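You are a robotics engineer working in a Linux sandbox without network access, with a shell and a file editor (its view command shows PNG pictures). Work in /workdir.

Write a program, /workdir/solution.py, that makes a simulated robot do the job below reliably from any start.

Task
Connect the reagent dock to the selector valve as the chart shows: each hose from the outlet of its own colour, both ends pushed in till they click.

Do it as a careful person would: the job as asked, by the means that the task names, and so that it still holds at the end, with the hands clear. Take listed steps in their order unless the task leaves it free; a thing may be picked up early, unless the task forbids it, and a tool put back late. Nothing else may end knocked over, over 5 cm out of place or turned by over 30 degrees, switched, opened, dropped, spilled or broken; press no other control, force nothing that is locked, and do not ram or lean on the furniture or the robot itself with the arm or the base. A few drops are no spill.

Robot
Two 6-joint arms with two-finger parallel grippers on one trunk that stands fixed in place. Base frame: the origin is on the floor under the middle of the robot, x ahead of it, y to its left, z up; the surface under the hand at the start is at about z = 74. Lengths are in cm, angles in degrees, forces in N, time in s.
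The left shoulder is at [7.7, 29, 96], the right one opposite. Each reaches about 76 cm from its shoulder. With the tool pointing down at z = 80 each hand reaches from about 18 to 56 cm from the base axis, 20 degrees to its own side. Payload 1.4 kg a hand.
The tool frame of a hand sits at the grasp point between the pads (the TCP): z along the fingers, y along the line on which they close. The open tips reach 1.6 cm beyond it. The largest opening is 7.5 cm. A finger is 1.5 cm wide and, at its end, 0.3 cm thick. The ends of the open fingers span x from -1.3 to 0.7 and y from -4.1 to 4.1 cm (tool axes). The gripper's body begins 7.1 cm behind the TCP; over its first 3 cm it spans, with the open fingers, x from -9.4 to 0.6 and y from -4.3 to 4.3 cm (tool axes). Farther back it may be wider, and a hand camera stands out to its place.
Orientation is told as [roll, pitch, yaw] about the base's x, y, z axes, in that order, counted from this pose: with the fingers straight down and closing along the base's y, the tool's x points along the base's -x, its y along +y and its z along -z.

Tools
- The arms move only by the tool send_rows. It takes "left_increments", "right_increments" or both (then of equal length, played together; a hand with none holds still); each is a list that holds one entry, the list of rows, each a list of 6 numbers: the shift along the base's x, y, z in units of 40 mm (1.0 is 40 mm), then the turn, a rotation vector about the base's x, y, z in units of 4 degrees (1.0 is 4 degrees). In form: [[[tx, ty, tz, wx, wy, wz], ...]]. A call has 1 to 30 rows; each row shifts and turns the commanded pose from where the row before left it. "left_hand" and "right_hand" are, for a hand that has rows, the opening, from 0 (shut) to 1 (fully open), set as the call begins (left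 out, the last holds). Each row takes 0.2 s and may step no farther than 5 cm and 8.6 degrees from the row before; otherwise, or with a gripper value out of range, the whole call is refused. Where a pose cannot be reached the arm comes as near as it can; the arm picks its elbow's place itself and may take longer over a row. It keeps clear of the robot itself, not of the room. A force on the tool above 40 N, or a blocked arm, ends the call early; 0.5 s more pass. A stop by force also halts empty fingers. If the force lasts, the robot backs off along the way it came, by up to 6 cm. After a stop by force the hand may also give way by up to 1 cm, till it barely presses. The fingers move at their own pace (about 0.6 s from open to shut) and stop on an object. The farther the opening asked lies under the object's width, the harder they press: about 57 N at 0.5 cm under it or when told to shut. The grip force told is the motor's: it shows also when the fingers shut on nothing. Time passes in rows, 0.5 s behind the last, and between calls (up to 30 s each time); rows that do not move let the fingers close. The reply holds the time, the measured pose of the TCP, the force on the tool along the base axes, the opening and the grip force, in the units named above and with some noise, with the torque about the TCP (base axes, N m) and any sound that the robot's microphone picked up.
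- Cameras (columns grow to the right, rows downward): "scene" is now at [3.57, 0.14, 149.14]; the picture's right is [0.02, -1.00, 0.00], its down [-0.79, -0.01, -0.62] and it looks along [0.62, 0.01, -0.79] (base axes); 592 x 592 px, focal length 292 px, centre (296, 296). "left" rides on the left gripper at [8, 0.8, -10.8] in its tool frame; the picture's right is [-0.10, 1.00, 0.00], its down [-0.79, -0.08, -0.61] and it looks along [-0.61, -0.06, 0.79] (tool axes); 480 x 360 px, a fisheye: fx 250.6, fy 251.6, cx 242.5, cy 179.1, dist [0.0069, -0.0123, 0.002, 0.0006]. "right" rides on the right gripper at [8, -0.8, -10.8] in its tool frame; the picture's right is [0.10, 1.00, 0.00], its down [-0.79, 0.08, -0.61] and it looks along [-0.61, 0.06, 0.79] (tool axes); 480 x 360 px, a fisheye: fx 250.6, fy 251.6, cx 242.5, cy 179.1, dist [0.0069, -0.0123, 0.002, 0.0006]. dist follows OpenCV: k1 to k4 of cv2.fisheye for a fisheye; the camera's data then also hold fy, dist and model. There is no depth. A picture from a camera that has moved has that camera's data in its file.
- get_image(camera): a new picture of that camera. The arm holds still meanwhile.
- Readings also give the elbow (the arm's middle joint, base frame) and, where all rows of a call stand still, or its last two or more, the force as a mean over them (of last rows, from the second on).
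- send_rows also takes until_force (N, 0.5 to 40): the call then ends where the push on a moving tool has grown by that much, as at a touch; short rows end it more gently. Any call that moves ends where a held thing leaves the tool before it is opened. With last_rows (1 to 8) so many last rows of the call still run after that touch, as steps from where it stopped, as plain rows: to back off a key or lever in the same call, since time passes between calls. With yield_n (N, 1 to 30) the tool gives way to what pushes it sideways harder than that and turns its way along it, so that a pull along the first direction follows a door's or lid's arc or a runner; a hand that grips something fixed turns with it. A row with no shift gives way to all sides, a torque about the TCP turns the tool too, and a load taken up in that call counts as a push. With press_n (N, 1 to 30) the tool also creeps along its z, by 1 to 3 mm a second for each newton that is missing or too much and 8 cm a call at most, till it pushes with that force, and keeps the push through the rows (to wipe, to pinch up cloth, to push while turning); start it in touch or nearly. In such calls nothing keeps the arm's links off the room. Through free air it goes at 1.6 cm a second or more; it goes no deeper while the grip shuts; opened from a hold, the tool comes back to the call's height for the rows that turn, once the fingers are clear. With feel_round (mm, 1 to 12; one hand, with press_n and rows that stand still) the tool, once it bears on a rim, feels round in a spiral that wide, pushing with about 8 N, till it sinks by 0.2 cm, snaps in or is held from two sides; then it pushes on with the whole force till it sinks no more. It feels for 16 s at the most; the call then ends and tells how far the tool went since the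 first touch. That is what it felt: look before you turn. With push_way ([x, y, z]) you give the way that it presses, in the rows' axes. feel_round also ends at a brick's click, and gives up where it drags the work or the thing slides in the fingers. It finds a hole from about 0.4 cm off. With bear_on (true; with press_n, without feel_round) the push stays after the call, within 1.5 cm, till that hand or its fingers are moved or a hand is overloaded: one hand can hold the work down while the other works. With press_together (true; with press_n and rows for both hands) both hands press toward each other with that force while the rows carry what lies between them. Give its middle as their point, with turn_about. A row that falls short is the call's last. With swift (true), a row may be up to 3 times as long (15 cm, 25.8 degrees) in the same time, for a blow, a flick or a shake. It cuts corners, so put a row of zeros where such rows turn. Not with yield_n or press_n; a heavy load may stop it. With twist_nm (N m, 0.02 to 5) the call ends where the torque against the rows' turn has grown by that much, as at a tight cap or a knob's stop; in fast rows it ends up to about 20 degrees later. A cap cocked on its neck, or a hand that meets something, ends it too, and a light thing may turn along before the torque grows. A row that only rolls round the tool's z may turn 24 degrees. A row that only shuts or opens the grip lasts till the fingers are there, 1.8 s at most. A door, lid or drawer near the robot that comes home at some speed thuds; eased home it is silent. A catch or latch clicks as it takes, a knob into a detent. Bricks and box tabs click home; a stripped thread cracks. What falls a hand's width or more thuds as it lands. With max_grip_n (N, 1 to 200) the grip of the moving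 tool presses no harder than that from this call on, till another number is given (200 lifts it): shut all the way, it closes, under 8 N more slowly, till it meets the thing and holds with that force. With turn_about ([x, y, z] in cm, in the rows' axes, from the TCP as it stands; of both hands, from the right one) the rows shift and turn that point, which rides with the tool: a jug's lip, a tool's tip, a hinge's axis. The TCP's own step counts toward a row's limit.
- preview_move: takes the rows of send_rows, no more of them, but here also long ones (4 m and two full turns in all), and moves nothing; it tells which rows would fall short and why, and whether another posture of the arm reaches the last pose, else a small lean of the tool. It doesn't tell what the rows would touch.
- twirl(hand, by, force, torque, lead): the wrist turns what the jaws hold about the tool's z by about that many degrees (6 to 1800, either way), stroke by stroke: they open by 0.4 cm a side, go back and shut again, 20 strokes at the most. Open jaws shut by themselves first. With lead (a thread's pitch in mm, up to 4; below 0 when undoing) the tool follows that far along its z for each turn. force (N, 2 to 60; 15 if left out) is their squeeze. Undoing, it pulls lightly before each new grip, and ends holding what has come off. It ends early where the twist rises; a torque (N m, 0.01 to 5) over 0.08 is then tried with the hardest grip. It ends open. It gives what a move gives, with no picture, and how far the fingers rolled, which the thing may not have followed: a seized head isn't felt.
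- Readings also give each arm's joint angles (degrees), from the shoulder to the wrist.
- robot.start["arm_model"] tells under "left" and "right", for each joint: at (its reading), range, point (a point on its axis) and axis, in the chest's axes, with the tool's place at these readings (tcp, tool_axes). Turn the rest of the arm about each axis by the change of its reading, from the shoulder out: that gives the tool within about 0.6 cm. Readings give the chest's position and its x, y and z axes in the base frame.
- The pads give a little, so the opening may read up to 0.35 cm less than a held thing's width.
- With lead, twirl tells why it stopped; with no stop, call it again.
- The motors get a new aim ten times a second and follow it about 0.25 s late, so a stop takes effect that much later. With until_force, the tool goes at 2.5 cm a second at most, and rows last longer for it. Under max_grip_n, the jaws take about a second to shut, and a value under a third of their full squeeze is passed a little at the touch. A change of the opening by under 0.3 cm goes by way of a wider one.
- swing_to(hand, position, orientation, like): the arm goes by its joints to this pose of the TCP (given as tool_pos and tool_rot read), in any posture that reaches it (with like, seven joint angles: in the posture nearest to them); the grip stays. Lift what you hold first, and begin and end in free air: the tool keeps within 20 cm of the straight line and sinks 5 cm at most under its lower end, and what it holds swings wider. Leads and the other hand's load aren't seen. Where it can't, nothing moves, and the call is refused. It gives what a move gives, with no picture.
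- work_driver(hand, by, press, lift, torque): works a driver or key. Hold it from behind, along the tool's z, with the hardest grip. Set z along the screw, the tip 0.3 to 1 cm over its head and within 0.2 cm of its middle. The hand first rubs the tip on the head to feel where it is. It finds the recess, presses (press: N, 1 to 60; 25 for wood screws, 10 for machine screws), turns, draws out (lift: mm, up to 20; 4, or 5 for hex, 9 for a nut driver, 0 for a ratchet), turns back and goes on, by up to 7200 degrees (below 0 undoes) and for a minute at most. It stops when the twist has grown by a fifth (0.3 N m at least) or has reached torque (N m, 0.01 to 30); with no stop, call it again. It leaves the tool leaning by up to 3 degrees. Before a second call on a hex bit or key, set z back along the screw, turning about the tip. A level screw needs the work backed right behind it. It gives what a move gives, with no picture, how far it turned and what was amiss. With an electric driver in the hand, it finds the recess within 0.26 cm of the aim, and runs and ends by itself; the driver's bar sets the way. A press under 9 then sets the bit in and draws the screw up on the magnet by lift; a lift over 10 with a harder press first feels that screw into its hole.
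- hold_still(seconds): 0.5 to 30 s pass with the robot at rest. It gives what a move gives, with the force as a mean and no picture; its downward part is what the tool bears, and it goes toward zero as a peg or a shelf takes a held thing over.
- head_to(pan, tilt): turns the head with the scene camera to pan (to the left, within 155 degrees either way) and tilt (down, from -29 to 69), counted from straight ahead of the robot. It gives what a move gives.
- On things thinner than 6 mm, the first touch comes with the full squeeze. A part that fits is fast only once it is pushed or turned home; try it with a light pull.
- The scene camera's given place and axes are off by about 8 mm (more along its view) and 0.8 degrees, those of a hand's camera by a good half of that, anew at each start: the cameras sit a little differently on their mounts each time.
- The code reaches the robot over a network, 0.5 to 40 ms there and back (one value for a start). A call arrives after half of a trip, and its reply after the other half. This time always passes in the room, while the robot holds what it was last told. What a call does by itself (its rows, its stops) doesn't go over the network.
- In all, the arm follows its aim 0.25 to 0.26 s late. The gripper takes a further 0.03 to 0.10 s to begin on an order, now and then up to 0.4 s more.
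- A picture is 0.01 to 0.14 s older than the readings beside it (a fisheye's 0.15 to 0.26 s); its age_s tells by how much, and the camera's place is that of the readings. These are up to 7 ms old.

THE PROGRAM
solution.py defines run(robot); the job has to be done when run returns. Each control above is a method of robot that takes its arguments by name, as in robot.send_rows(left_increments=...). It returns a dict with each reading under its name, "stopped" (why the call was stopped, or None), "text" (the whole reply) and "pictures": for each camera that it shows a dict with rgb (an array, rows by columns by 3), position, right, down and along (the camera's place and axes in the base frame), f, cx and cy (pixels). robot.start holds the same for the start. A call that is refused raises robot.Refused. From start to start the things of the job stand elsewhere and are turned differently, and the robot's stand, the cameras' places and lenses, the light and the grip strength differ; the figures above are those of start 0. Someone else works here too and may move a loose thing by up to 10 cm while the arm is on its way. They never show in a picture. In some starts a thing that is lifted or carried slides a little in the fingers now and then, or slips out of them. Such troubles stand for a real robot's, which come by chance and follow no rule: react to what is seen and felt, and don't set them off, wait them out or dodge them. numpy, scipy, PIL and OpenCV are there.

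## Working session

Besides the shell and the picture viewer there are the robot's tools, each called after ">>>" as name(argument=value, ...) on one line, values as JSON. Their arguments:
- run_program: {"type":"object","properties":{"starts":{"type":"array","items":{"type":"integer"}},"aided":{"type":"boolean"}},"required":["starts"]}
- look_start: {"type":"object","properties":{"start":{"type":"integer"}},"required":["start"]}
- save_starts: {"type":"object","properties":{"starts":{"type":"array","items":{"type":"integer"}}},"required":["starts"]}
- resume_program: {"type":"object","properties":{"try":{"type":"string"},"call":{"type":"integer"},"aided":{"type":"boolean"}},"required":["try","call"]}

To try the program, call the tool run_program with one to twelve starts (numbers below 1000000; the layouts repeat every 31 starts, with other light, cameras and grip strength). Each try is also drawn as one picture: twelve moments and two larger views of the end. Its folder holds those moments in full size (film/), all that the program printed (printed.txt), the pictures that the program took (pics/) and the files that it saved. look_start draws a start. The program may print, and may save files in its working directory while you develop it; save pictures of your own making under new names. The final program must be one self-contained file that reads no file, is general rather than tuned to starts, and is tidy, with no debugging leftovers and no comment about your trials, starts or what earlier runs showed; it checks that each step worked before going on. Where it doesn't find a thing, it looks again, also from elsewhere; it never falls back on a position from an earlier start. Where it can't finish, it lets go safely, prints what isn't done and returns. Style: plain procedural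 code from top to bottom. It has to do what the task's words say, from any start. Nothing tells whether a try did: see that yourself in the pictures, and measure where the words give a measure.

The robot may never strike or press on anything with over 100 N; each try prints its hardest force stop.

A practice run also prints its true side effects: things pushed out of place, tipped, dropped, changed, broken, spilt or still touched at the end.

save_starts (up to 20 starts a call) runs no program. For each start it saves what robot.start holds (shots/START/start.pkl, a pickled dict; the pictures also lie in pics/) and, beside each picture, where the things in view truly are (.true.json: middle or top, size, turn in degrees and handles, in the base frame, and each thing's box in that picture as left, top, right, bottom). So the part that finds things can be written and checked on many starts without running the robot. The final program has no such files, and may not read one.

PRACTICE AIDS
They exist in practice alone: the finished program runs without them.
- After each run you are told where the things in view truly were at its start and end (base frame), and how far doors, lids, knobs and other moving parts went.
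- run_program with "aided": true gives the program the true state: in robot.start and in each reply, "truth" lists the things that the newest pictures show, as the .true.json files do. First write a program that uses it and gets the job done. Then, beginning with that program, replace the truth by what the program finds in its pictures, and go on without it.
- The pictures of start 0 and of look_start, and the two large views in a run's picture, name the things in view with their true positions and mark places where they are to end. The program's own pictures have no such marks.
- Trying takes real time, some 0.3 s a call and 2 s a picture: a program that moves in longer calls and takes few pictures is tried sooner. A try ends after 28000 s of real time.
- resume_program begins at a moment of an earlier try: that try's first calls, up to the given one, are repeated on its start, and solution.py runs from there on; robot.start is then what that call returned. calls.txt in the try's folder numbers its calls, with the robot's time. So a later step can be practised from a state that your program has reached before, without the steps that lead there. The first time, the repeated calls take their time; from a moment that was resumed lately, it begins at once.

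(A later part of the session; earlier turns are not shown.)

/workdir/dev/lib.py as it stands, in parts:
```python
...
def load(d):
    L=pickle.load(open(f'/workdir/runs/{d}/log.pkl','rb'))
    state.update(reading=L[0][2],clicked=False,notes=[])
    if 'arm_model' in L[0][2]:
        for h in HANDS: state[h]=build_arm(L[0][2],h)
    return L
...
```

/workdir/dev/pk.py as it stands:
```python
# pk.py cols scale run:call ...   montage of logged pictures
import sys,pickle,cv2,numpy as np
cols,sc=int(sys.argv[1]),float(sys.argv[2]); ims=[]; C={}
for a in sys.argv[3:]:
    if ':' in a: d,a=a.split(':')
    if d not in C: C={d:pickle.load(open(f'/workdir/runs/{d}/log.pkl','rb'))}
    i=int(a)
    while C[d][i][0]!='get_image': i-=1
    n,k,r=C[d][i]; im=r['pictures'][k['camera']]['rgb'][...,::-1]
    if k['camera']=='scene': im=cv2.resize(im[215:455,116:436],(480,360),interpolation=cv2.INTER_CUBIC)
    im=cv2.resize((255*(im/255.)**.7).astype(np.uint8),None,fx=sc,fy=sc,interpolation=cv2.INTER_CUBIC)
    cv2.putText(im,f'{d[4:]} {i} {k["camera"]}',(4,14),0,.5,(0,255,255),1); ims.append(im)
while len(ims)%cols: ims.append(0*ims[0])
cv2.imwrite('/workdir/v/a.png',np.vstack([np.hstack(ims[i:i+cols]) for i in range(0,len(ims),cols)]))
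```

```bash
cd /workdir && python3 dev/pk.py 3 0.95 022_start18:10 14 35 39 299 022_start7:14 022_start13:14 022_start13:70 022_start9:400; python3 - <<'E'
import pickle
for s in (7,13,18):
    L=pickle.load(open(f'/workdir/runs/022_start{s}/log.pkl','rb'))
    print([{k:v for k,v in t.items() if k!='box'} for t in L[0][2]['truth'] if t['name'] in('reagent dock','purple hose')])
E
```

```text
[{'name': 'purple hose', 'centre': [46.4, 23.3, 74.3], 'corners': [[50.0, 48.0, 74.7], [46.3, -1.3, 74.6], [46.3, -1.3, 74.6], [50.0, 48.0, 74.7]], 'top_z': 74.7}, {'name': 'reagent dock', 'centre': [53.7, 29.6, 77.3], 'size': [28.0, 13.5, 6.7], 'yaw': -86.0, 'tilt': 0, 'foot_top_z': [74.0, 80.7]}]
[{'name': 'purple hose', 'centre': [45.6, 21.8, 74.2], 'corners': [[48.2, 46.7, 74.6], [43.5, -3.1, 74.6], [43.5, -3.1, 74.6], [48.2, 46.7, 74.6]], 'top_z': 74.6}, {'name': 'reagent dock', 'centre': [51.6, 30.5, 77.3], 'size': [28.0, 13.5, 6.7], 'yaw': -90.0, 'tilt': 0, 'foot_top_z': [74.0, 80.7]}]
[{'name': 'purple hose', 'centre': [45.6, 17.3, 74.3], 'corners': [[48.9, 42.1, 74.6], [42.7, -7.5, 74.6], [42.7, -7.5, 74.6], [48.9, 42.1, 74.6]], 'top_z': 74.6}, {'name': 'reagent dock', 'centre': [53.2, 24.8, 77.3], 'size': [28.0, 13.5, 6.7], 'yaw': -85.0, 'tilt': 0, 'foot_top_z': [74.0, 80.7]}]
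```

View /workdir/v/a.png

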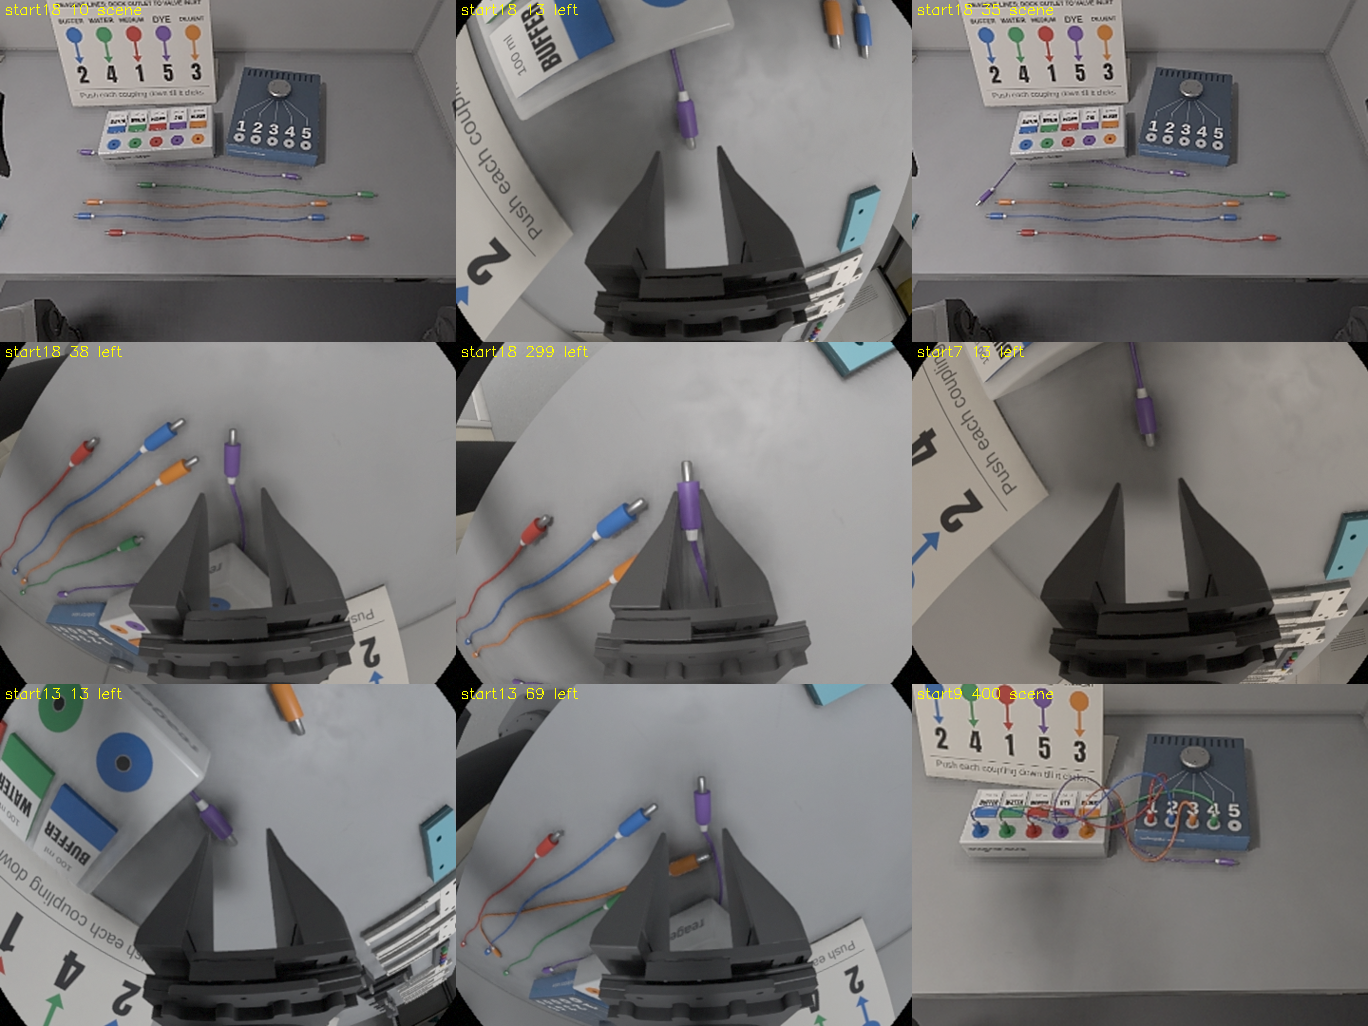

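```bash
cd /workdir; ls dev dev/parts runs | head -150; wc -l dev/parts/*; cat dev/mk.sh
```

```text
dev:
base0.py
cam.py
col.py
e1.py
e2.py
e3.py
e4.py
e5.py
ehead.py
feel.py
kin.py
lay.py
lib.py
mk.sh
mont.py
parts
pk.py
reach.py
sm.sh
t1.py
t10.py
t11.py
t12.py
t13.py
t2.py
t3.py
t4.py
t5.py
t6.py
t7.py
t8.py
t9.py
tr.py
x1.py

dev/parts:
10_arm.py
20_see.py
30_plan.py
40_act.py
dbg.py

runs:
002_start1
004_start0
005_start0
006_start0
007_start0
008_start0
009_start0
009_start10
009_start3
009_start5
010_start0
010_start3
010_start5
011_start0
012_start0
013_start0
014_start0
015_start0
016_start1
016_start11
016_start12
016_start13
016_start16
016_start18
016_start2
016_start4
016_start6
016_start7
016_start8
016_start9
017_start0
018_start0
018_start1
018_start11
018_start4
019_start1
020_start1
021_start0
021_start1
021_start11
021_start4
022_start12
022_start13
022_start16
022_start18
022_start22
022_start24
022_start26
022_start4
022_start6
022_start7
022_start8
022_start9
  265 dev/parts/10_arm.py
  368 dev/parts/20_see.py
  167 dev/parts/30_plan.py
  341 dev/parts/40_act.py
   30 dev/parts/dbg.py
 1171 total
#!/bin/bash
# dev build; extra python lines as arguments
cd /workdir; cat dev/parts/[0-9]*.py dev/parts/dbg.py > solution.py; for l in "$@"; do echo "$l" >> solution.py; done; python3 -m py_compile solution.py && echo built
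```

```bash
cd /workdir; cat dev/parts/0*.py dev/parts/10_arm.py
```

```text
import cv2
import numpy as np
from scipy.ndimage import map_coordinates
from scipy.optimize import least_squares, linear_sum_assignment
from scipy.spatial.transform import Rotation

# Lengths are in cm, angles in degrees, forces in N.
UP = np.array([0.0, 0.0, 1.0])
HANDS = ("left", "right")
SIDE = {"left": 1.0, "right": -1.0}
JOINTS = [0, 1, 3, 4, 5, 6]                                   # the joints that move
STIFFNESS = np.array([80.0, 80.0, 80.0, 10.0, 10.0, 10.0])    # N m per radian
DEAD_BAND = np.array([0.3, 1.4, 1.0, 1.25, 0.85, 0.85])        # how far friction makes a joint trail

TABLE = 74.0
TOP = 80.2                                                    # the top of the dock and of the valve
COLOURS = {"blue": (220, 22, 0.45), "green": (136, 35, 0.32), "red": (1, 11, 0.55),    # hue, its tolerance,
           "purple": (262, 22, 0.28), "orange": (24, 11, 0.5)}                         # vividness
DEVICES = {"dock": dict(pitch=5.3, radius=1.58, front=2.8, depth=13.5, width=28.0),
           "valve": dict(pitch=4.3, radius=1.32, front=2.8, depth=28.0, width=23.0)}
RADIUS, BODY, NOSE = 0.7, 3.0, 1.2                            # a coupling's coloured body and its metal nose
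SEEN_RADIUS, SEEN_BODY = 0.68, 2.9                            # how large its colour shows in a picture
FINGERTIP = np.array([0.7, 0.0, 1.6])                         # the fingers' corner that the camera sees (tool axes)
HOSE_REACH = 45.0                                             # how far from its port a free end can lie
PARK_PITCH = -15.0
STEPS = 40                                                    # the most couplings taken up in all
GRIP_TILT = 27.0                                              # the fingers point this far toward a held nose
CLEAR = 91.0                                                  # the height at which a hand passes over everything
PARK = {"left": np.array([26.0, 38.0, 108.0]), "right": np.array([26.0, -32.0, 108.0])}

state = {}


class Trouble(Exception):
    """A step did not work and has to be tried anew."""


# ---------------------------------------------------------------- geometry

def unit(v):
    v = np.asarray(v, float)
    return v / (np.linalg.norm(v, axis=-1, keepdims=True) + 1e-12)


def turn(vector):
    return cv2.Rodrigues(np.radians(np.asarray(vector, float)))[0]


def turn_vector(matrix):
    return Rotation.from_matrix(matrix).as_rotvec(degrees=True)


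def tool_axes(roll, pitch, yaw):
    return turn([0, 0, yaw]) @ turn([0, pitch, 0]) @ turn([roll, 0, 0]) @ np.diag([-1.0, 1.0, -1.0])


def level(heading):
    return np.array([np.cos(np.radians(heading)), np.sin(np.radians(heading)), 0.0])


def heading_of(v):
    return float(np.degrees(np.arctan2(v[1], v[0])))


def wrap(angle):
    return (angle + 180.0) % 360.0 - 180.0


# ---------------------------------------------------------------- the arms

def build_arm(start, hand):
    model = start["arm_model"][hand]
    chest = np.array(start["chest position"], float)
    u, _, vt = np.linalg.svd(np.array(model["tool_axes"], float).T)
    arm = {key: np.array(model[key], float)[JOINTS] for key in ("at", "range", "point", "axis")}
    arm.update(point=arm["point"] + chest, axis=unit(arm["axis"]), tcp=np.array(model["tcp"]) + chest,
               axes=u @ vt, aim=arm["at"].copy(), band=np.array([DEAD_BAND, DEAD_BAND]), camera_shift=np.zeros(3),
               port_miss=np.array([-0.3, 0.0]), plugged=0)
    return arm


def forward(hand, q):
    """The tool's place, its axes and the Jacobian (cm and radians, per radian) at these joint angles."""
    arm = state[hand]
    axes, shift, points, pivots = np.eye(3), np.zeros(3), [], []
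    for point, axis, angle in zip(arm["point"], arm["axis"], q - arm["at"]):
        points.append(axes @ point + shift)
        pivots.append(axes @ axis)
        step = turn(axis * angle)
        shift, axes = axes @ (point - step @ point) + shift, axes @ step
    place = axes @ arm["tcp"] + shift
    pivots = np.array(pivots)
    return place, axes @ arm["axes"], np.vstack([np.cross(pivots, place - np.array(points)).T, pivots.T])


def inverse(hand, place, axes, seed=None, margin=0.0):
    """Joint angles for a tool pose, and by how much they miss it."""
    arm = state[hand]
    low, high = arm["range"][:, 0] + margin, arm["range"][:, 1] - margin
    q = np.clip(arm["at"] if seed is None else seed, low, high)
    weight = np.array([1, 1, 1, 20, 20, 20.0])
    for _ in range(40):
        now, now_axes, jacobian = forward(hand, q)
        error = np.r_[place - now, np.radians(turn_vector(axes @ now_axes.T))] * weight
        if np.linalg.norm(error) < 1e-3:
            break
        jacobian = jacobian * weight[:, None]
        step = np.degrees(np.linalg.solve(jacobian.T @ jacobian + 0.5 * np.eye(6), jacobian.T @ error))
        moved = np.clip(q + step * min(1.0, 25.0 / np.abs(step).max()), low, high)
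        if np.abs(moved - q).max() < 1e-3:
            break
        q = moved
    return q, float(np.linalg.norm(error))


def tool_pose(hand):
    return np.array(state["reading"][hand + "_tool_pos"], float), tool_axes(*state["reading"][hand + "_tool_rot"])


def joints(hand):
    return np.array(state["reading"][hand + "_joint angles"], float)[JOINTS]


def posture(hand):
    """The joint angles at which the arm's model has the tool where it is read."""
    return inverse(hand, *tool_pose(hand), joints(hand))[0]


def gap(hand):
    return state["reading"][hand + "_finger_gap"]


def take_reply(reply):
    state["reading"] = reply
    heard = [line for line in reply["text"].lower().splitlines() if line.startswith("heard")]
    state["clicked"] |= any("snap" in line or "click" in line for line in heard)
    return reply


def rows_through(hand, aims):
    """Rows that lead the commanded pose through these joint angles."""
    rows = []
    place, axes, _ = forward(hand, state[hand]["aim"])
    for q in aims:
        next_place, next_axes, _ = forward(hand, q)
        shift, spin = next_place - place, turn_vector(next_axes @ axes.T)
        count = int(np.ceil(max(np.linalg.norm(shift) / 4.9, np.linalg.norm(spin) / 8.5, 1e-6)))
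        rows += [[float(v) for v in np.r_[shift, spin] / 4.0 / count]] * count
        place, axes = next_place, next_axes
    return rows


def play(paths, rest=0, **options):
    """Leads one hand or both through lists of joint aims, then rests for so many rows."""
    rows = {hand: rows_through(hand, aims) for hand, aims in paths.items()}
    count = max(len(r) for r in rows.values()) + rest
    for first in range(0, count, 30):
        chunk = {hand + "_increments": [(r + [[0.0] * 6] * (count - len(r)))[first:first + 30]]
                 for hand, r in rows.items()}
        reply = take_reply(state["robot"].send_rows(**chunk, **options))
        if reply["stopped"]:
            for hand in paths:
                state[hand]["aim"] = posture(hand)
            raise Trouble("the arm was stopped: " + reply["stopped"])
    for hand, aims in paths.items():
        if len(aims):
            state[hand]["aim"] = np.array(aims[-1])


def line_to(hand, place, axes, seed, step=4.0):
    """Joint angles along a straight line from the pose at the seed angles."""
    start, start_axes, _ = forward(hand, seed)
    spin = turn_vector(axes @ start_axes.T)
    count = int(np.ceil(max(np.linalg.norm(place - start) / step, np.linalg.norm(spin) / 8.0, 1e-6)))
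    path = []
    for part in np.arange(1, count + 1) / count:
        seed, _ = inverse(hand, start + part * (place - start), turn(spin * part) @ start_axes, seed, 1.0)
        path.append(seed)
    return path


def with_lead(hand, start, path):
    """Adds to each joint angle the lead that friction will take off it."""
    arm = state[hand]
    aims = []
    for before, q in zip([start] + path[:-1], path):
        way = np.clip((q - before) / 0.12, -1.0, 1.0)
        aim = q + way * np.where(way > 0, arm["band"][0], arm["band"][1])
        aims.append(np.clip(aim, arm["range"][:, 0] + 0.3, arm["range"][:, 1] - 0.3))
    return aims


def go(hand, place, axes, step=4.0, rest=2, free=True, **options):
    """Moves the tool along a straight line; in free air the end's miss teaches the joints' friction."""
    arm = state[hand]
    start = posture(hand)
    path = line_to(hand, place, axes, start, step)
    play({hand: with_lead(hand, start, path)}, rest, **options)
    if free and rest >= 2:
        now = posture(hand)
        last = path[-1] - ([start] + path)[-2]
        for j in np.nonzero(np.abs(last) > 0.12)[0]:
            way = 0 if last[j] > 0 else 1
            short = (path[-1][j] - now[j]) * np.sign(last[j])
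            arm["band"][way, j] = np.clip(arm["band"][way, j] + 0.7 * short, 0.2 * DEAD_BAND[j], 2.0 * DEAD_BAND[j])


def settle(hand, place, axes, within=0.15):
    """Moves the tool to a pose, corrects once if it missed, and rests long enough for a sharp picture."""
    go(hand, place, axes, rest=3)
    if np.linalg.norm(tool_pose(hand)[0] - place) > within:
        go(hand, place, axes, rest=3)


def sweep_to(hand, place, axes, **options):
    """Moves through free air by the joints, which keeps them within their ranges while the tool turns far."""
    start = posture(hand)
    end, _ = inverse(hand, place, axes, None, 1.0)
    from_place, from_axes, _ = forward(hand, start)
    count = int(np.ceil(max(np.linalg.norm(place - from_place) / 3.5, np.abs(end - start).max() / 6.0, 1e-6)))
    path = []
    for part in np.arange(1, count + 1) / count:
        q = start + part * (end - start)
        at, at_axes, _ = forward(hand, q)
        sag = from_place[2] + part * (place[2] - from_place[2]) - at[2]
        path.append(inverse(hand, at + sag * UP, at_axes, q, 1.0)[0] if sag > 0.5 else q)
    play({hand: with_lead(hand, start, path)}, **options)


def push_lead(hand, q, force, at):
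    """How far the soft joints must be led on for the tool to push with this force at this point (tool axes)."""
    _, axes, jacobian = forward(hand, q)
    return np.degrees(jacobian.T @ np.r_[force, np.cross(axes @ at, force)] / 100.0 / STIFFNESS)


def touch_down(hand, place, axes, out):
    """Lowers the tool to a place that should lie just under the table's top, and on till it meets something."""
    height = (tool_pose(hand)[0] - place) @ out
    borne = None
    for above in [*np.arange(0.7, height - 0.4, 1.0)[::-1], 0.0, -0.4, -0.8, -1.2]:
        go(hand, place + above * out, axes, step=0.6, rest=1, free=False)
        force = state["reading"][hand + "_force"][2]
        held_up = (tool_pose(hand)[0] - place) @ out - above
        dbg('    down', above, held_up, state['reading'][hand + '_force'])  # DBG
        if held_up + (force - (force if borne is None else borne)) / 25.0 > (0.35 if above <= 0 else 1.0):
            return
        borne = force if borne is None else borne


def park(hand):
    """Takes the hand out of the scene camera's view; this also renews the knowledge of its commanded pose."""
    place, axes = PARK[hand], tool_axes(0, PARK_PITCH, 0)
    now, now_axes = tool_pose(hand)
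    if now[2] < CLEAR:
        go(hand, now + (CLEAR - now[2]) * UP, now_axes, rest=0)
    sweep_to(hand, place - UP, axes, rest=1)
    aim, _ = inverse(hand, place, axes)
    try:
        take_reply(state["robot"].swing_to(hand=hand, position=place.tolist(), orientation=[0.0, PARK_PITCH, 0.0],
                                           like=np.insert(aim, 2, 0.0).round(1).tolist()))
        state[hand]["aim"] = aim
        dbg('  parked', tool_pose(hand)[0] - place, posture(hand) - aim, state[hand]['band'].ravel())  # DBG
    except state["robot"].Refused:
        dbg('  swing refused')  # DBG
        play({hand: [aim]}, 2)cat: 'dev/parts/0*.py': No such file or directory
```

```bash
cd /workdir; cat dev/parts/20_see.py
```

```text
# ---------------------------------------------------------------- pictures

def camera_axes(picture):
    return np.array([picture["right"], picture["down"], picture["along"]], float)


def to_pixels(picture, points):
    seen = (np.asarray(points, float) - picture["position"]) @ camera_axes(picture).T
    x, y, z = seen[..., 0], seen[..., 1], seen[..., 2]
    if picture.get("model") == "fisheye":
        off = np.maximum(np.hypot(x, y), 1e-9)
        angle = np.arctan2(off, z)
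        scale = angle * np.polyval([*picture["dist"][::-1], 1.0], angle ** 2) / off
    else:
        scale = 1.0 / np.maximum(z, 1e-3)
    return np.stack([picture["cx"] + picture["f"] * scale * x,
                     picture["cy"] + picture.get("fy", picture["f"]) * scale * y], -1)


def to_rays(picture, pixels):
    flat = (np.asarray(pixels, float) - [picture["cx"], picture["cy"]]) / [picture["f"], picture.get("fy", picture["f"])]
    off = np.maximum(np.linalg.norm(flat, axis=-1, keepdims=True), 1e-9)
    angle = np.arctan(off)
    if picture.get("model") == "fisheye":
        for _ in range(6):
            angle = off / np.polyval([*picture["dist"][::-1], 1.0], angle ** 2)
    return np.concatenate([np.sin(angle) * flat / off, np.cos(angle)], -1) @ camera_axes(picture)


def sample(image, pixels):
    return map_coordinates(image, [pixels[..., 1], pixels[..., 0]], order=1, cval=np.nan)


def photo(camera):
    """A new picture with its brightness and the share of each hose colour in every pixel."""
    picture = develop(state["robot"].get_image(camera=camera)["pictures"][camera])
    if camera in HANDS:
        picture["position"] += tool_pose(camera)[1] @ state[camera]["camera_shift"]
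    return picture


def develop(raw):
    picture = dict(raw, position=np.array(raw["position"], float))
    rgb = raw["rgb"].astype(np.float32) + 4.0
    grey = rgb.mean(2)
    lit = (grey > np.percentile(grey, 35)) & (grey < 245) & (np.ptp(rgb, axis=2) < 0.3 * grey)
    rgb /= np.median(rgb[lit] / grey[lit, None], 0)
    red, green, blue = cv2.split(rgb)
    grey = rgb.mean(2)
    usual = np.median(grey[lit])
    across, along = (green - blue) / np.sqrt(3.0), (2.0 * red - green - blue) / 3.0
    hue = np.degrees(np.arctan2(cv2.GaussianBlur(across, (0, 0), 0.8), cv2.GaussianBlur(along, (0, 0), 0.8)))
    vivid = np.hypot(across, along) / (grey + 0.08 * usual)
    picture.update(grey=grey / usual, red=red / usual, share={})
    for colour, (its_hue, tolerance, its_vividness) in COLOURS.items():
        match = np.exp(-(wrap(hue - its_hue) / tolerance) ** 4)
        picture["share"][colour] = (np.minimum(vivid / its_vividness, 1.0) * match).astype(np.float32)
    picture["coloured"] = np.max(list(picture["share"].values()), 0)
    return picture


def top_view(picture, image, low, high, height, cell):
    """An image laid out on a level plane, and the places of its cells."""
    x, y = np.meshgrid(np.arange(low[0], high[0], cell), np.arange(low[1], high[1], cell), indexing="ij")
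    places = np.stack([x, y, np.full_like(x, height)], -1)
    return np.nan_to_num(sample(image, to_pixels(picture, places))).astype(np.float32), places


def stencil(reach, cell):
    return np.mgrid[-round(reach / cell):round(reach / cell) + 1, -round(reach / cell):round(reach / cell) + 1] * cell


def mean_over(view, mask):
    return cv2.filter2D(view, -1, mask.astype(np.float32) / mask.sum(), borderType=cv2.BORDER_CONSTANT)


def circle(count):
    return np.array([level(angle) for angle in np.arange(count) * 360.0 / count])


def fit_outline(image, outline, start, spread, reaches, contrast, tolerance):
    """Fits a pose to the edges at which the image falls off across an outline.

    outline(pose) gives the outline's pixels and their outward normals.
    Returns the pose and which of the outline's points found an edge where it puts them.
    """
    pose = np.array(start, float)
    for reach in reaches:
        pixels, normals = outline(pose)
        steps = np.arange(-reach - 1.0, reach + 1.01, 0.25)
        values = sample(image, pixels[:, None] + normals[:, None] * steps[:, None])
        fall = np.nan_to_num(values[:, :-8] - values[:, 8:]) * np.isfinite(values).all(1)[:, None]
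        peak, height = fall.argmax(1), fall.max(1)
        seen = (height > contrast) & (peak > 0) & (peak < fall.shape[1] - 1)
        weight = np.maximum(fall - 0.6 * height[:, None], 0) * (np.abs(np.arange(fall.shape[1]) - peak[:, None]) < 8)
        edges = pixels + normals * (weight @ steps[4:-4] / (weight.sum(1) + 1e-9))[:, None]

        def misses(trial):
            return np.r_[((outline(trial)[0] - edges) * normals).sum(1) * seen / (0.2 * reach), (trial - start) / spread]
        pose = least_squares(misses, pose, loss="cauchy", x_scale=spread, max_nfev=25).x
    return pose, seen & (np.abs(((outline(pose)[0] - edges) * normals).sum(1)) < tolerance)


# ---------------------------------------------------------------- the dock, the valve and the chart

def ring_image(picture, name):
    """An image in which the rings round this device's ports are bright."""
    if name == "dock":
        return picture["coloured"]
    return np.minimum(picture["red"] * (1.0 - picture["coloured"]), 1.3) / 1.3


def ports_of(device):
    """The five ports, from left to right."""
    return device["middle"] + np.arange(-2, 3)[:, None] * device["pitch"] * level(device["facing"] - 90.0)


def find_device(picture, name):
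    """Finds a row of five rings in the scene picture."""
    device, cell = dict(DEVICES[name], name=name), 0.2
    view, places = top_view(picture, ring_image(picture, name), (35, -55), (75, 60), TOP, cell)
    off = np.hypot(*stencil(3.0, cell)) / device["radius"]
    outside = (off > 1.25) & (off < 1.55)
    rings = mean_over(view, (off > 0.4) & (off < 0.8)) - mean_over(view, outside)
    if name == "valve":
        blue, _ = top_view(picture, picture["share"]["blue"], (35, -55), (75, 60), TOP, cell)
        hole = mean_over(view, (off > 0.4) & (off < 0.8)) - mean_over(view, off < 0.2)
        rings = (rings + 0.5 * np.minimum(hole, 0.1)) * (mean_over(blue, outside) > 0.05)
    best = (0.0, None, None)
    for facing in np.arange(-24.0, 24.5, 1.0):
        steps = (ports_of(dict(device, middle=np.zeros(3), facing=facing))[:, :2] / cell).round().astype(int)
        each = np.array([np.roll(rings, -step, (0, 1)) for step in steps])
        score = 0.5 * (each.mean(0) + each.min(0))
        if score.max() > best[0]:
            best = (score.max(), places.reshape(-1, 3)[score.argmax()], facing)
    if best[0] < 0.12:
        return None
    return dict(device, middle=best[1], facing=best[2], score=best[0])


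def outlet_colours(picture, dock):
    """Which of the dock's ports has which colour."""
    rings = to_pixels(picture, ports_of(dock)[:, None] + 0.6 * dock["radius"] * circle(12))
    match = np.array([sample(picture["share"][colour], rings).mean(1) for colour in COLOURS])
    colours, ports = linear_sum_assignment(-match)
    if match[colours, ports].min() < 0.3:
        return None
    return dict(zip(COLOURS, ports.tolist()))


def digit_shapes():
    """The digits 1 to 5, drawn in strokes."""
    strokes = [[(5, 6), (11, 2), (11, 26)],
               [(4, 8), (5, 3), (10, 2), (15, 4), (15, 10), (4, 23), (4, 26), (16, 26)],
               [(4, 6), (6, 2), (13, 2), (15, 6), (14, 11), (9, 13), (14, 15), (16, 20), (14, 26), (6, 26), (4, 21)],
               [(13, 26), (13, 2), (11, 2), (3, 20), (17, 20)],
               [(15, 2), (5, 2), (4, 14), (10, 10), (15, 13), (16, 20), (13, 26), (6, 26), (4, 21)]]
    return [cv2.polylines(np.zeros((36, 28), np.float32), [np.array(s) + 4], False, 1.0, 4) for s in strokes]


def read_chart(picture, dock):
    """Follows each colour's arrow on the chart and reads the digit that it points at."""
    rows, columns = np.indices(picture["grey"].shape)
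    behind = dock["middle"] + (dock["depth"] - dock["front"]) * level(dock["facing"])
    beyond = rows < to_pixels(picture, behind)[1] - 5
    on_paper = cv2.dilate(picture["grey"], np.ones((15, 15))) > 1.15
    discs = []
    for colour in COLOURS:
        share = picture["share"][colour] * beyond * on_paper * (np.abs(columns - to_pixels(picture, behind)[0]) < 110)
        blurred = cv2.GaussianBlur(share, (0, 0), 3.0)
        row, column = np.unravel_index(blurred.argmax(), blurred.shape)
        if blurred.max() < 0.4:
            return None
        discs.append([column, row])
    discs = np.array(discs, float)
    ends = discs[np.argsort(discs[:, 0])[[0, -1]]]
    across = (ends[1] - ends[0]) / 4.0
    pitch = np.linalg.norm(across)
    ink = 1.0 - picture["grey"] / cv2.dilate(picture["grey"], np.ones((9, 9)))
    match = []
    for colour, disc in zip(COLOURS, discs):
        offset = np.stack([columns, rows], -1) - disc
        near = np.linalg.norm(offset, axis=-1) / pitch
        share = picture["share"][colour]
        disc = disc + np.average(offset[near < 0.45], 0, share[near < 0.45])
        arrow = (near > 0.5) & (near < 1.2) & (offset[..., 1] > 1.5 * np.abs(offset[..., 0]))
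        down = unit(np.average(np.stack([columns, rows], -1)[arrow], 0, share[arrow] ** 2 + 1e-9) - disc)
        scores = []
        for height in np.arange(0.44, 0.75, 0.04):
            v, u = np.mgrid[0.85 / height * 28:2.0 / height * 28, -22:23] / 28.0
            patch = sample(ink, disc + 0.62 * u[..., None] * across + height * pitch * v[..., None] * down)
            patch = np.nan_to_num(patch).astype(np.float32)
            scores.append([cv2.matchTemplate(patch, cv2.GaussianBlur(shape, (0, 0), 1.8), cv2.TM_CCOEFF_NORMED).max()
                           for shape in digit_shapes()])
        match.append(np.max(scores, 0))
    match = np.array(match)
    colours, digits = linear_sum_assignment(-match)
    if match[colours, digits].min() < 0.6:
        return None
    return dict(zip(COLOURS, digits.tolist()))


def ring_rows(picture, image, device, expected, scope):
    """The likeliest places in the picture for a row of five rings, as the pixels of their middles."""
    soft = np.pad(cv2.GaussianBlur(image, (0, 0), 0.8), 200)
    eye = picture["position"]
    wide, high = round(70 * scope), round(50 * scope)
    shifts = np.mgrid[-wide:wide + 1:2, -high:high + 1].reshape(2, -1).T
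    rows = []
    for roll in 1.5 * np.arange(-round(4 * scope), round(4 * scope) + 1):
        for nearer in 0.8 * np.arange(-round(3 * scope), round(3 * scope) + 1):
            ports = eye + (expected - eye - nearer * unit(expected[2] - eye)) @ turn(roll * level(device["facing"])).T
            means = []
            for scale in (0.8, 1.3):
                rims = np.clip(to_pixels(picture, ports[:, None] + scale * device["radius"] * circle(12)), -99, 499)
                at = rims.round().astype(int) + 200 + shifts[:, None, None]
                means.append(soft[at[..., 1], at[..., 0]])
            score = np.minimum(means[0] - means[1], 0.4).mean((1, 2))
            rows += [(score[i], to_pixels(picture, ports) + shifts[i]) for i in np.argsort(-score)[:300:3]]
    distinct = []
    for score, row in sorted(rows, key=lambda entry: -entry[0]):
        if len(distinct) < 5 and score > 0.08 and all(np.abs(row - other).mean() > 3.5 for other in distinct):
            distinct.append(row)
    return distinct


def locate_ports(picture, device, expected, tilt, scope):
    """Where a hand's camera sees the five ports and how it sees the device tilted; None if it is unsure."""
    image, eye = ring_image(picture, device["name"]), picture["position"]
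    centres, outward = np.repeat(expected, 36, 0), np.tile(circle(36), (5, 1)) @ tilt.T
    rim, onward = centres + device["radius"] * outward, np.cross(tilt @ UP, outward)
    spread = np.array([1.5, 1.5, 1.5, 4.0, 4.0, 4.0, 0.5]) * max(scope, 0.4)

    def placed(pose, points):
        return eye + (points - eye) @ turn(pose[3:6]).T + pose[:3]

    def outline(pose):
        pixels = to_pixels(picture, placed(pose, rim))
        normals = unit(to_pixels(picture, placed(pose, rim + 0.01 * onward)) - pixels)[:, ::-1] * [-1.0, 1.0]
        return pixels + pose[6] * normals, normals

    best, best_score = None, 0.42
    state.pop('fit', 0)  # DBG
    for row in ring_rows(picture, image, device, expected, scope):
        rough = least_squares(lambda pose: np.r_[(to_pixels(picture, placed(pose, expected)) - row).ravel() / 1.5,
                                                 pose / spread], np.zeros(7)).x
        pose, agree = fit_outline(image, outline, rough, spread, (5.0, 3.0, 2.0, 2.0), 0.08, 0.5)
        each = agree.reshape(5, -1).mean(1)
        score = each.mean() - 0.03 * np.sum((pose / spread) ** 2)
        if score > best_score and (each > 0.3).sum() >= (5 if scope > 0.5 else 3):
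            best, best_score = (placed(pose, expected), turn(pose[3:6]) @ tilt), score
            state['fit'] = (score, each, pose, outline(pose)[0], agree)  # DBG
        if best_score > 0.8:
            break
    return best


# ---------------------------------------------------------------- the couplings

def box_corners(device, margin=0.0):
    ahead, across = level(device["facing"]), level(device["facing"] - 90.0)
    return np.array([device["middle"] * [1, 1, 0] + a * ahead + b * across + z * UP
                     for a in (-device["front"] - margin, device["depth"] - device["front"] + margin)
                     for b in (-device["width"] / 2 - margin, device["width"] / 2 + margin)
                     for z in (TABLE, TOP + margin)])


def without_devices(picture, image, devices):
    image = image.copy()
    for device in devices:
        hull = cv2.convexHull(to_pixels(picture, box_corners(device, 0.15)).round().astype(np.int32))
        cv2.fillConvexPoly(image, hull, 0.0)
    return image


def trail_heading(view, offsets, heading):
    """A coupling's heading, refined by the line that it forms with the first of its hose."""
    for width in (1.5, 1.1):
        along, across = offsets @ level(heading), offsets @ level(heading + 90.0)
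        near = (along > -4.0) & (along < 1.3) & (np.abs(across) < width)
        heading += np.degrees(np.arctan(np.polyfit(along[near], across[near], 1, w=view[near] + 1e-6)[0]))
    return wrap(heading)


def find_couplings(picture, share, low, high, height=TABLE + RADIUS, cell=0.2):
    """The two likeliest lying couplings in an image of their colour's share: middle and heading of each."""
    view, places = top_view(picture, share, low, high, height, cell)
    grey, _ = top_view(picture, picture["grey"] * (1.0 - picture["coloured"]), low, high, height, cell)
    x, y = stencil(2.6, cell)
    headings = np.arange(0.0, 180.0, 7.5)
    scores = []
    for heading in headings:
        cos, sin, _ = level(heading)
        along, across = np.abs(x * cos + y * sin), np.abs(y * cos - x * sin)
        scores.append(mean_over(view, (along < 1.4) & (across < 0.6))
                      - 0.6 * mean_over(view, (along < 1.4) & (across > 0.9) & (across < 1.4))
                      - 0.4 * mean_over(view, (along > 1.7) & (along < 2.2) & (across < 0.7)))
    score, turned = np.max(scores, 0), np.argmax(scores, 0)
    found = []
    while len(found) < 2 and score.max() > 0.42:
        cell_at = np.unravel_index(score.argmax(), score.shape)
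        middle, heading = places[cell_at], headings[turned[cell_at]]
        along, across = (places - middle) @ level(heading), np.abs((places - middle) @ level(heading + 90.0))
        hose = (np.abs(along) > 2.2) & (np.abs(along) < 5.0) & (across < 0.35 * np.abs(along) - 0.3)
        collar = (np.abs(np.abs(along) - 1.85) < 0.25) & (across < 0.4)
        backward = ((view * np.sign(along))[hose].sum() * cell ** 2 + (grey * np.sign(along))[collar].mean()
                    + 0.3 * unit((places - middle)[view > 0.2].mean(0)) @ level(heading))
        heading = trail_heading(view, places - middle, heading + 180.0 * (backward > 0))
        found.append(dict(middle=middle, heading=heading, score=score.max(), sure=backward))
        score[(np.abs(along) < 3.0) & (across < 1.2)] = 0.0
    return found


def fit_coupling(picture, colour, middle, heading):
    """Refines a lying coupling's place from the outline of its coloured body. None if that does not fit."""
    eye = picture["position"]

    def outline(pose):
        centre, axis = middle + pose[:3], level(heading + pose[3])
        side = unit(np.cross(axis, eye - centre))
        top = np.cross(side, axis)
        steps = np.linspace(-1.0, 1.1, 9)[:, None]
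        points = [centre + steps * axis + sign * SEEN_RADIUS * side for sign in (-1.0, 1.0)]
        outward = [-side] * len(steps) + [side] * len(steps)
        for sign, radius, spans in ((1.0, SEEN_RADIUS, (0.44, 0.48, 0.52)), (-1.0, 0.55, (0.1, 0.25, 0.4))):
            end, spans = centre + sign * SEEN_BODY / 2 * axis, np.r_[spans, np.negative(spans)][:, None]
            points.append(end + spans * side - np.sign(sign * axis @ (eye - end)) * np.sqrt(radius ** 2 - spans ** 2) * top)
            outward += [sign * axis] * len(spans)
        pixels = to_pixels(picture, np.vstack(points))
        return pixels, unit(to_pixels(picture, np.vstack(points) + 0.01 * np.array(outward)) - pixels)

    pose, agree = fit_outline(picture["share"][colour], outline, np.zeros(4), np.array([1.0, 1.0, 1.0, 10.0]),
                              (6.0, 4.0, 2.5), 0.12, 1.2)
    state['fit'] = (0, agree.mean(), pose, outline(pose)[0], agree)  # DBG
    if agree.mean() < 0.5:
        return None
    return dict(middle=middle + pose[:3], heading=wrap(heading + pose[3]))


def fingertip_ray(picture, darkness, point):
    """The ray to the end of the finger that should end near this point."""
    column, row = to_pixels(picture, point).round().astype(int)
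    window = cv2.resize(darkness[row - 30:row + 36, column - 30:column + 31], None, fx=4, fy=4)
    finger = (window > 0.5 * np.percentile(window, 98)).astype(np.uint8)
    count, labels, sizes, _ = cv2.connectedComponentsWithStats(cv2.morphologyEx(finger, cv2.MORPH_OPEN, np.ones((7, 7))))
    if count < 2:
        return None
    rows, columns = np.nonzero(labels == 1 + sizes[1:, cv2.CC_STAT_AREA].argmax())
    end = np.array([columns[rows < rows.min() + 10].mean(), rows.min()])
    return to_rays(picture, (end + 0.5) / 4.0 - 0.5 + [column - 30, row - 30]) if rows.min() > 0 else None


def camera_shift(hand, background):
    """How far the hand's camera sits off its told place, from where it sees the open fingers' ends."""
    picture = photo(hand)
    darkness = np.clip(1.0 - picture["grey"] / background["grey"], 0.0, 1.0)
    place, axes = tool_pose(hand)
    ends = [place + axes @ (FINGERTIP + [0.0, side * (gap(hand) / 2 + 0.27), 0.0]) for side in (-1, 1)]
    rays = [fingertip_ray(picture, darkness, end) for end in ends]
    if any(ray is None for ray in rays):
        return None
    crossing = [np.eye(3) - np.outer(ray, ray) for ray in rays]
    eye = np.linalg.solve(sum(crossing), sum(c @ end for c, end in zip(crossing, ends)))
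    shift = axes.T @ (eye - picture["position"])
    miss = max(np.linalg.norm(c @ (end - eye)) for c, end in zip(crossing, ends))
    dbg('  tips miss', miss)  # DBG
    return shift if np.linalg.norm(shift) < 2.5 and miss < 0.13 else None
```

```bash
cd /workdir; cat dev/parts/30_plan.py
```

```text
# ---------------------------------------------------------------- planning

def grip_pose(coupling, grip):
    """The tool's pose for pinching a lying coupling, and the way in which the tool leaves it."""
    heading, tilt = coupling["heading"] + 180.0 * grip["flip"], grip["tilt"]
    leaning = turn(grip["lean"] * level(heading))
    below = 1.6 * np.cos(np.radians(tilt)) + 0.35 * np.sin(np.radians(tilt)) - RADIUS
    place = coupling["middle"] - (0.17 + 0.016 * tilt) * level(heading) + below * leaning @ UP
    return place, leaning @ tool_axes(0, tilt, heading - 180.0), leaning @ UP


def plug_pose(port, yaw, nose, tilt=np.eye(3), pitch=GRIP_TILT - 90.0):
    """The tool's pose that has the held coupling upright with its nose (tool axes) at this place."""
    axes = turn(np.degrees(np.cross(UP, tilt @ UP))) @ tool_axes(0, pitch, yaw)
    return port - axes @ nose, axes


def gripper_outline():
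    """Points on the half-open gripper and its camera, in tool axes."""
    fingers = [(x, side * (1.6 + 2.35 * part), 1.6 - 8.7 * part) for side in (-1, 1)
               for part in np.linspace(0, 1, 8) for x in (0.7, 0.2 - 4.4 * part, -0.35 - 8.7 * part)]
    body = [(x, y, z) for x in (0.6, -4.4, -9.4) for y in (-4.5, 0.0, 4.5) for z in (-7.1, -10.1)]
    camera = [(8.0 + x, y, -10.8 + z) for x in (-2, 4) for y in (-3, 3) for z in (-4, 2)]
    return np.array(fingers + body + camera)


def room(place, axes):
    """How far the gripper in this pose keeps from the dock and the valve."""
    points = place + gripper_outline() @ axes.T
    gaps = []
    for device in state["devices"].values():
        ahead = (points - device["middle"]) @ level(device["facing"]) + device["front"]
        across = np.abs((points - device["middle"]) @ level(device["facing"] + 90.0)) - device["width"] / 2
        gaps.append(np.max([-ahead, ahead - device["depth"], across, points[:, 2] - TOP - 0.6], 0).min())
    return min(gaps)


def reaches(hand, place, axes):
    return inverse(hand, place, axes, None, 4.0)[1] < 0.05


def can_grip(coupling, grip):
    place, axes, out = grip_pose(coupling, grip)
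    return (room(place, axes) > 0.8 + 0.7 * coupling.get("bumps", 0)
            and all(reaches(grip["hand"], place + rise * out, axes) for rise in (0.0, 6.0)))


def plug_yaw(hand, name, colour):
    """The way that this hand can face while it plugs this port, or None if it cannot reach it."""
    device = state["devices"][name]
    known = device.setdefault("yaws", {})
    if (hand, colour) not in known:
        port, nose = ports_of(device)[device["port"][colour]], np.array([3.6, 0.0, 2.7])
        yaws = device["facing"] - SIDE[hand] * np.array([0.0, 8.0, 16.0, 24.0, 32.0])
        known[hand, colour] = next((yaw for yaw in yaws if all(
            reaches(hand, *plug_pose(port + ahead * level(yaw) + rise * UP, yaw, nose))
            for ahead, rise in ((2.0, -2.5), (-6.0, 7.0)))), None)
    return known[hand, colour]


def plugging_grip(coupling, name):
    """The best grip from which this coupling can go straight into the device, or None."""
    grips = []
    for hand in HANDS:
        yaw = plug_yaw(hand, name, coupling["colour"])
        if yaw is not None:
            askew = abs(yaw - state["devices"][name]["facing"])
            grips += [dict(hand=hand, tilt=GRIP_TILT, flip=False, lean=lean, cost=abs(lean) / 8.0 + askew / 12.0)
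                      for lean in (0.0, -8.0, 8.0, -15.0, 15.0, -21.0, 21.0)]
    return next((grip for grip in sorted(grips, key=lambda grip: grip["cost"]) if can_grip(coupling, grip)), None)


def crowding(coupling, picture):
    """How much of the other hoses lies where the fingers would come down."""
    along, across = np.mgrid[-2.4:2.5:0.3, -1.8:1.9:0.3]
    places = (coupling["middle"] + along[..., None] * level(coupling["heading"])
              + across[..., None] * level(coupling["heading"] + 90.0))
    others = sum(sample(picture["share"][colour], to_pixels(picture, places))
                 for colour in COLOURS if colour != coupling["colour"])
    return float(np.nan_to_num(others).clip(0.1).mean() - 0.1)


def free_spots(coupling, picture):
    """Places on the table to which a coupling can be drawn, the best first."""
    dock, valve = state["devices"]["dock"], state["devices"]["valve"]
    row = min(dock["middle"][0], valve["middle"][0])
    trail = coupling["middle"] - 15.0 * level(coupling["heading"])
    anchors = [ports_of(device)[device["port"][coupling["colour"]]] for name, device in state["devices"].items()
               if name not in state["open"][coupling["colour"]]]
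    spots = []
    for x in np.arange(row - 22.0, row - 7.5, 1.0):
        for y in np.arange(valve["middle"][1] - 22.0, dock["middle"][1] + 22.0, 2.0):
            middle = np.array([x, y, TABLE + RADIUS])
            way = np.linalg.norm(middle - coupling["middle"])
            if way > 2.5 and all(np.linalg.norm(middle - port) < HOSE_REACH for port in anchors):
                slack = max(0.0, 15.0 - np.linalg.norm(middle - trail))
                for bend in (0.0, -18.0, 18.0):
                    spot = dict(colour=coupling["colour"], middle=middle, heading=heading_of(middle - trail) + bend)
                    spot["cost"] = (way + 2.0 * slack + 200.0 * crowding(spot, picture) + abs(bend) / 12.0
                                    + abs(wrap(spot["heading"] - coupling["heading"])) / 8.0)
                    spots.append(spot)
    return sorted(spots, key=lambda spot: spot["cost"])


def plan_shift(coupling, name, picture):
    """A grip for a coupling that lies badly, and a spot for it from which it can be taken for plugging."""
    grips = [dict(hand=hand, tilt=tilt, flip=flip, lean=lean) for lean in (0.0, -10.0, 10.0, -20.0, 20.0)
             for tilt in (0.0, 12.0, GRIP_TILT) for flip in (False, True) for hand in HANDS]
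    grips = [grip for grip in grips if can_grip(coupling, grip)][:4]
    for spot in free_spots(coupling, picture)[:400] if grips else []:
        strays = [dict(spot, middle=spot["middle"] + [1.0, side, 0.0], heading=spot["heading"] + 6.0 * side)
                  for side in (-1.5, 1.5)]
        if all(plugging_grip(stray, name) for stray in strays):
            for grip in grips:
                if can_grip(spot, grip):
                    return grip, spot
    return None


def after_drag(coupling, port):
    """Where a hose's free end will lie once the other end is in this port."""
    away = (coupling["middle"] - port) * [1, 1, 0]
    drag = np.linalg.norm(away) - HOSE_REACH + 1.0
    if drag < 2.0:
        return coupling, 0.0
    return dict(coupling, middle=coupling["middle"] - drag * unit(away), heading=heading_of(away)), drag


def loose_couplings(picture):
    """The couplings that lie on the table, by colour, from left to right."""
    devices = state["devices"].values()
    row = min(device["middle"][0] for device in devices)
    loose = {}
    for colour, ends in state["open"].items():
        if ends:
            share = without_devices(picture, picture["share"][colour], devices)
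            found = find_couplings(picture, share, (row - 34.0, -55.0), (row + 20.0, 68.0), cell=0.25)[:len(ends)]
            for end in found:
                end["colour"] = colour
                for note in state["notes"]:
                    if note["colour"] == colour and np.linalg.norm(note["middle"] - end["middle"]) < 1.2:
                        end.update(note)
            loose[colour] = sorted(found, key=lambda end: -end["middle"][1])
    return loose


def next_steps(picture):
    """What could be done next, the best first: a loose coupling and the device that it is to go into."""
    steps = []
    for colour, ends in loose_couplings(picture).items():
        names = state["open"][colour]
        if len(ends) < len(names):
            between = np.mean([device["middle"][1] for device in state["devices"].values()])
            names = ["dock" if end["middle"][1] > between else "valve" for end in ends]
        for i, (end, name) in enumerate(zip(ends, names)):
            grip = plugging_grip(end, name)
            cost = grip["cost"] if grip else 5.0
            if len(ends) == 2:
                device = state["devices"][name]
                other, drag = after_drag(ends[1 - i], ports_of(device)[device["port"][colour]])
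                other_grip = plugging_grip(other, names[1 - i])
                cost += 0.4 * drag + (other_grip["cost"] if other_grip else 5.0)
            rank = -100.0 * (len(state["open"][colour]) == 1) - np.mean([end["middle"][0] for end in ends])
            steps.append(dict(coupling=end, name=name, grip=grip, order=(rank + 150.0 * (state["failures"][colour] // 3), cost)))
    return sorted(steps, key=lambda step: step["order"])
```

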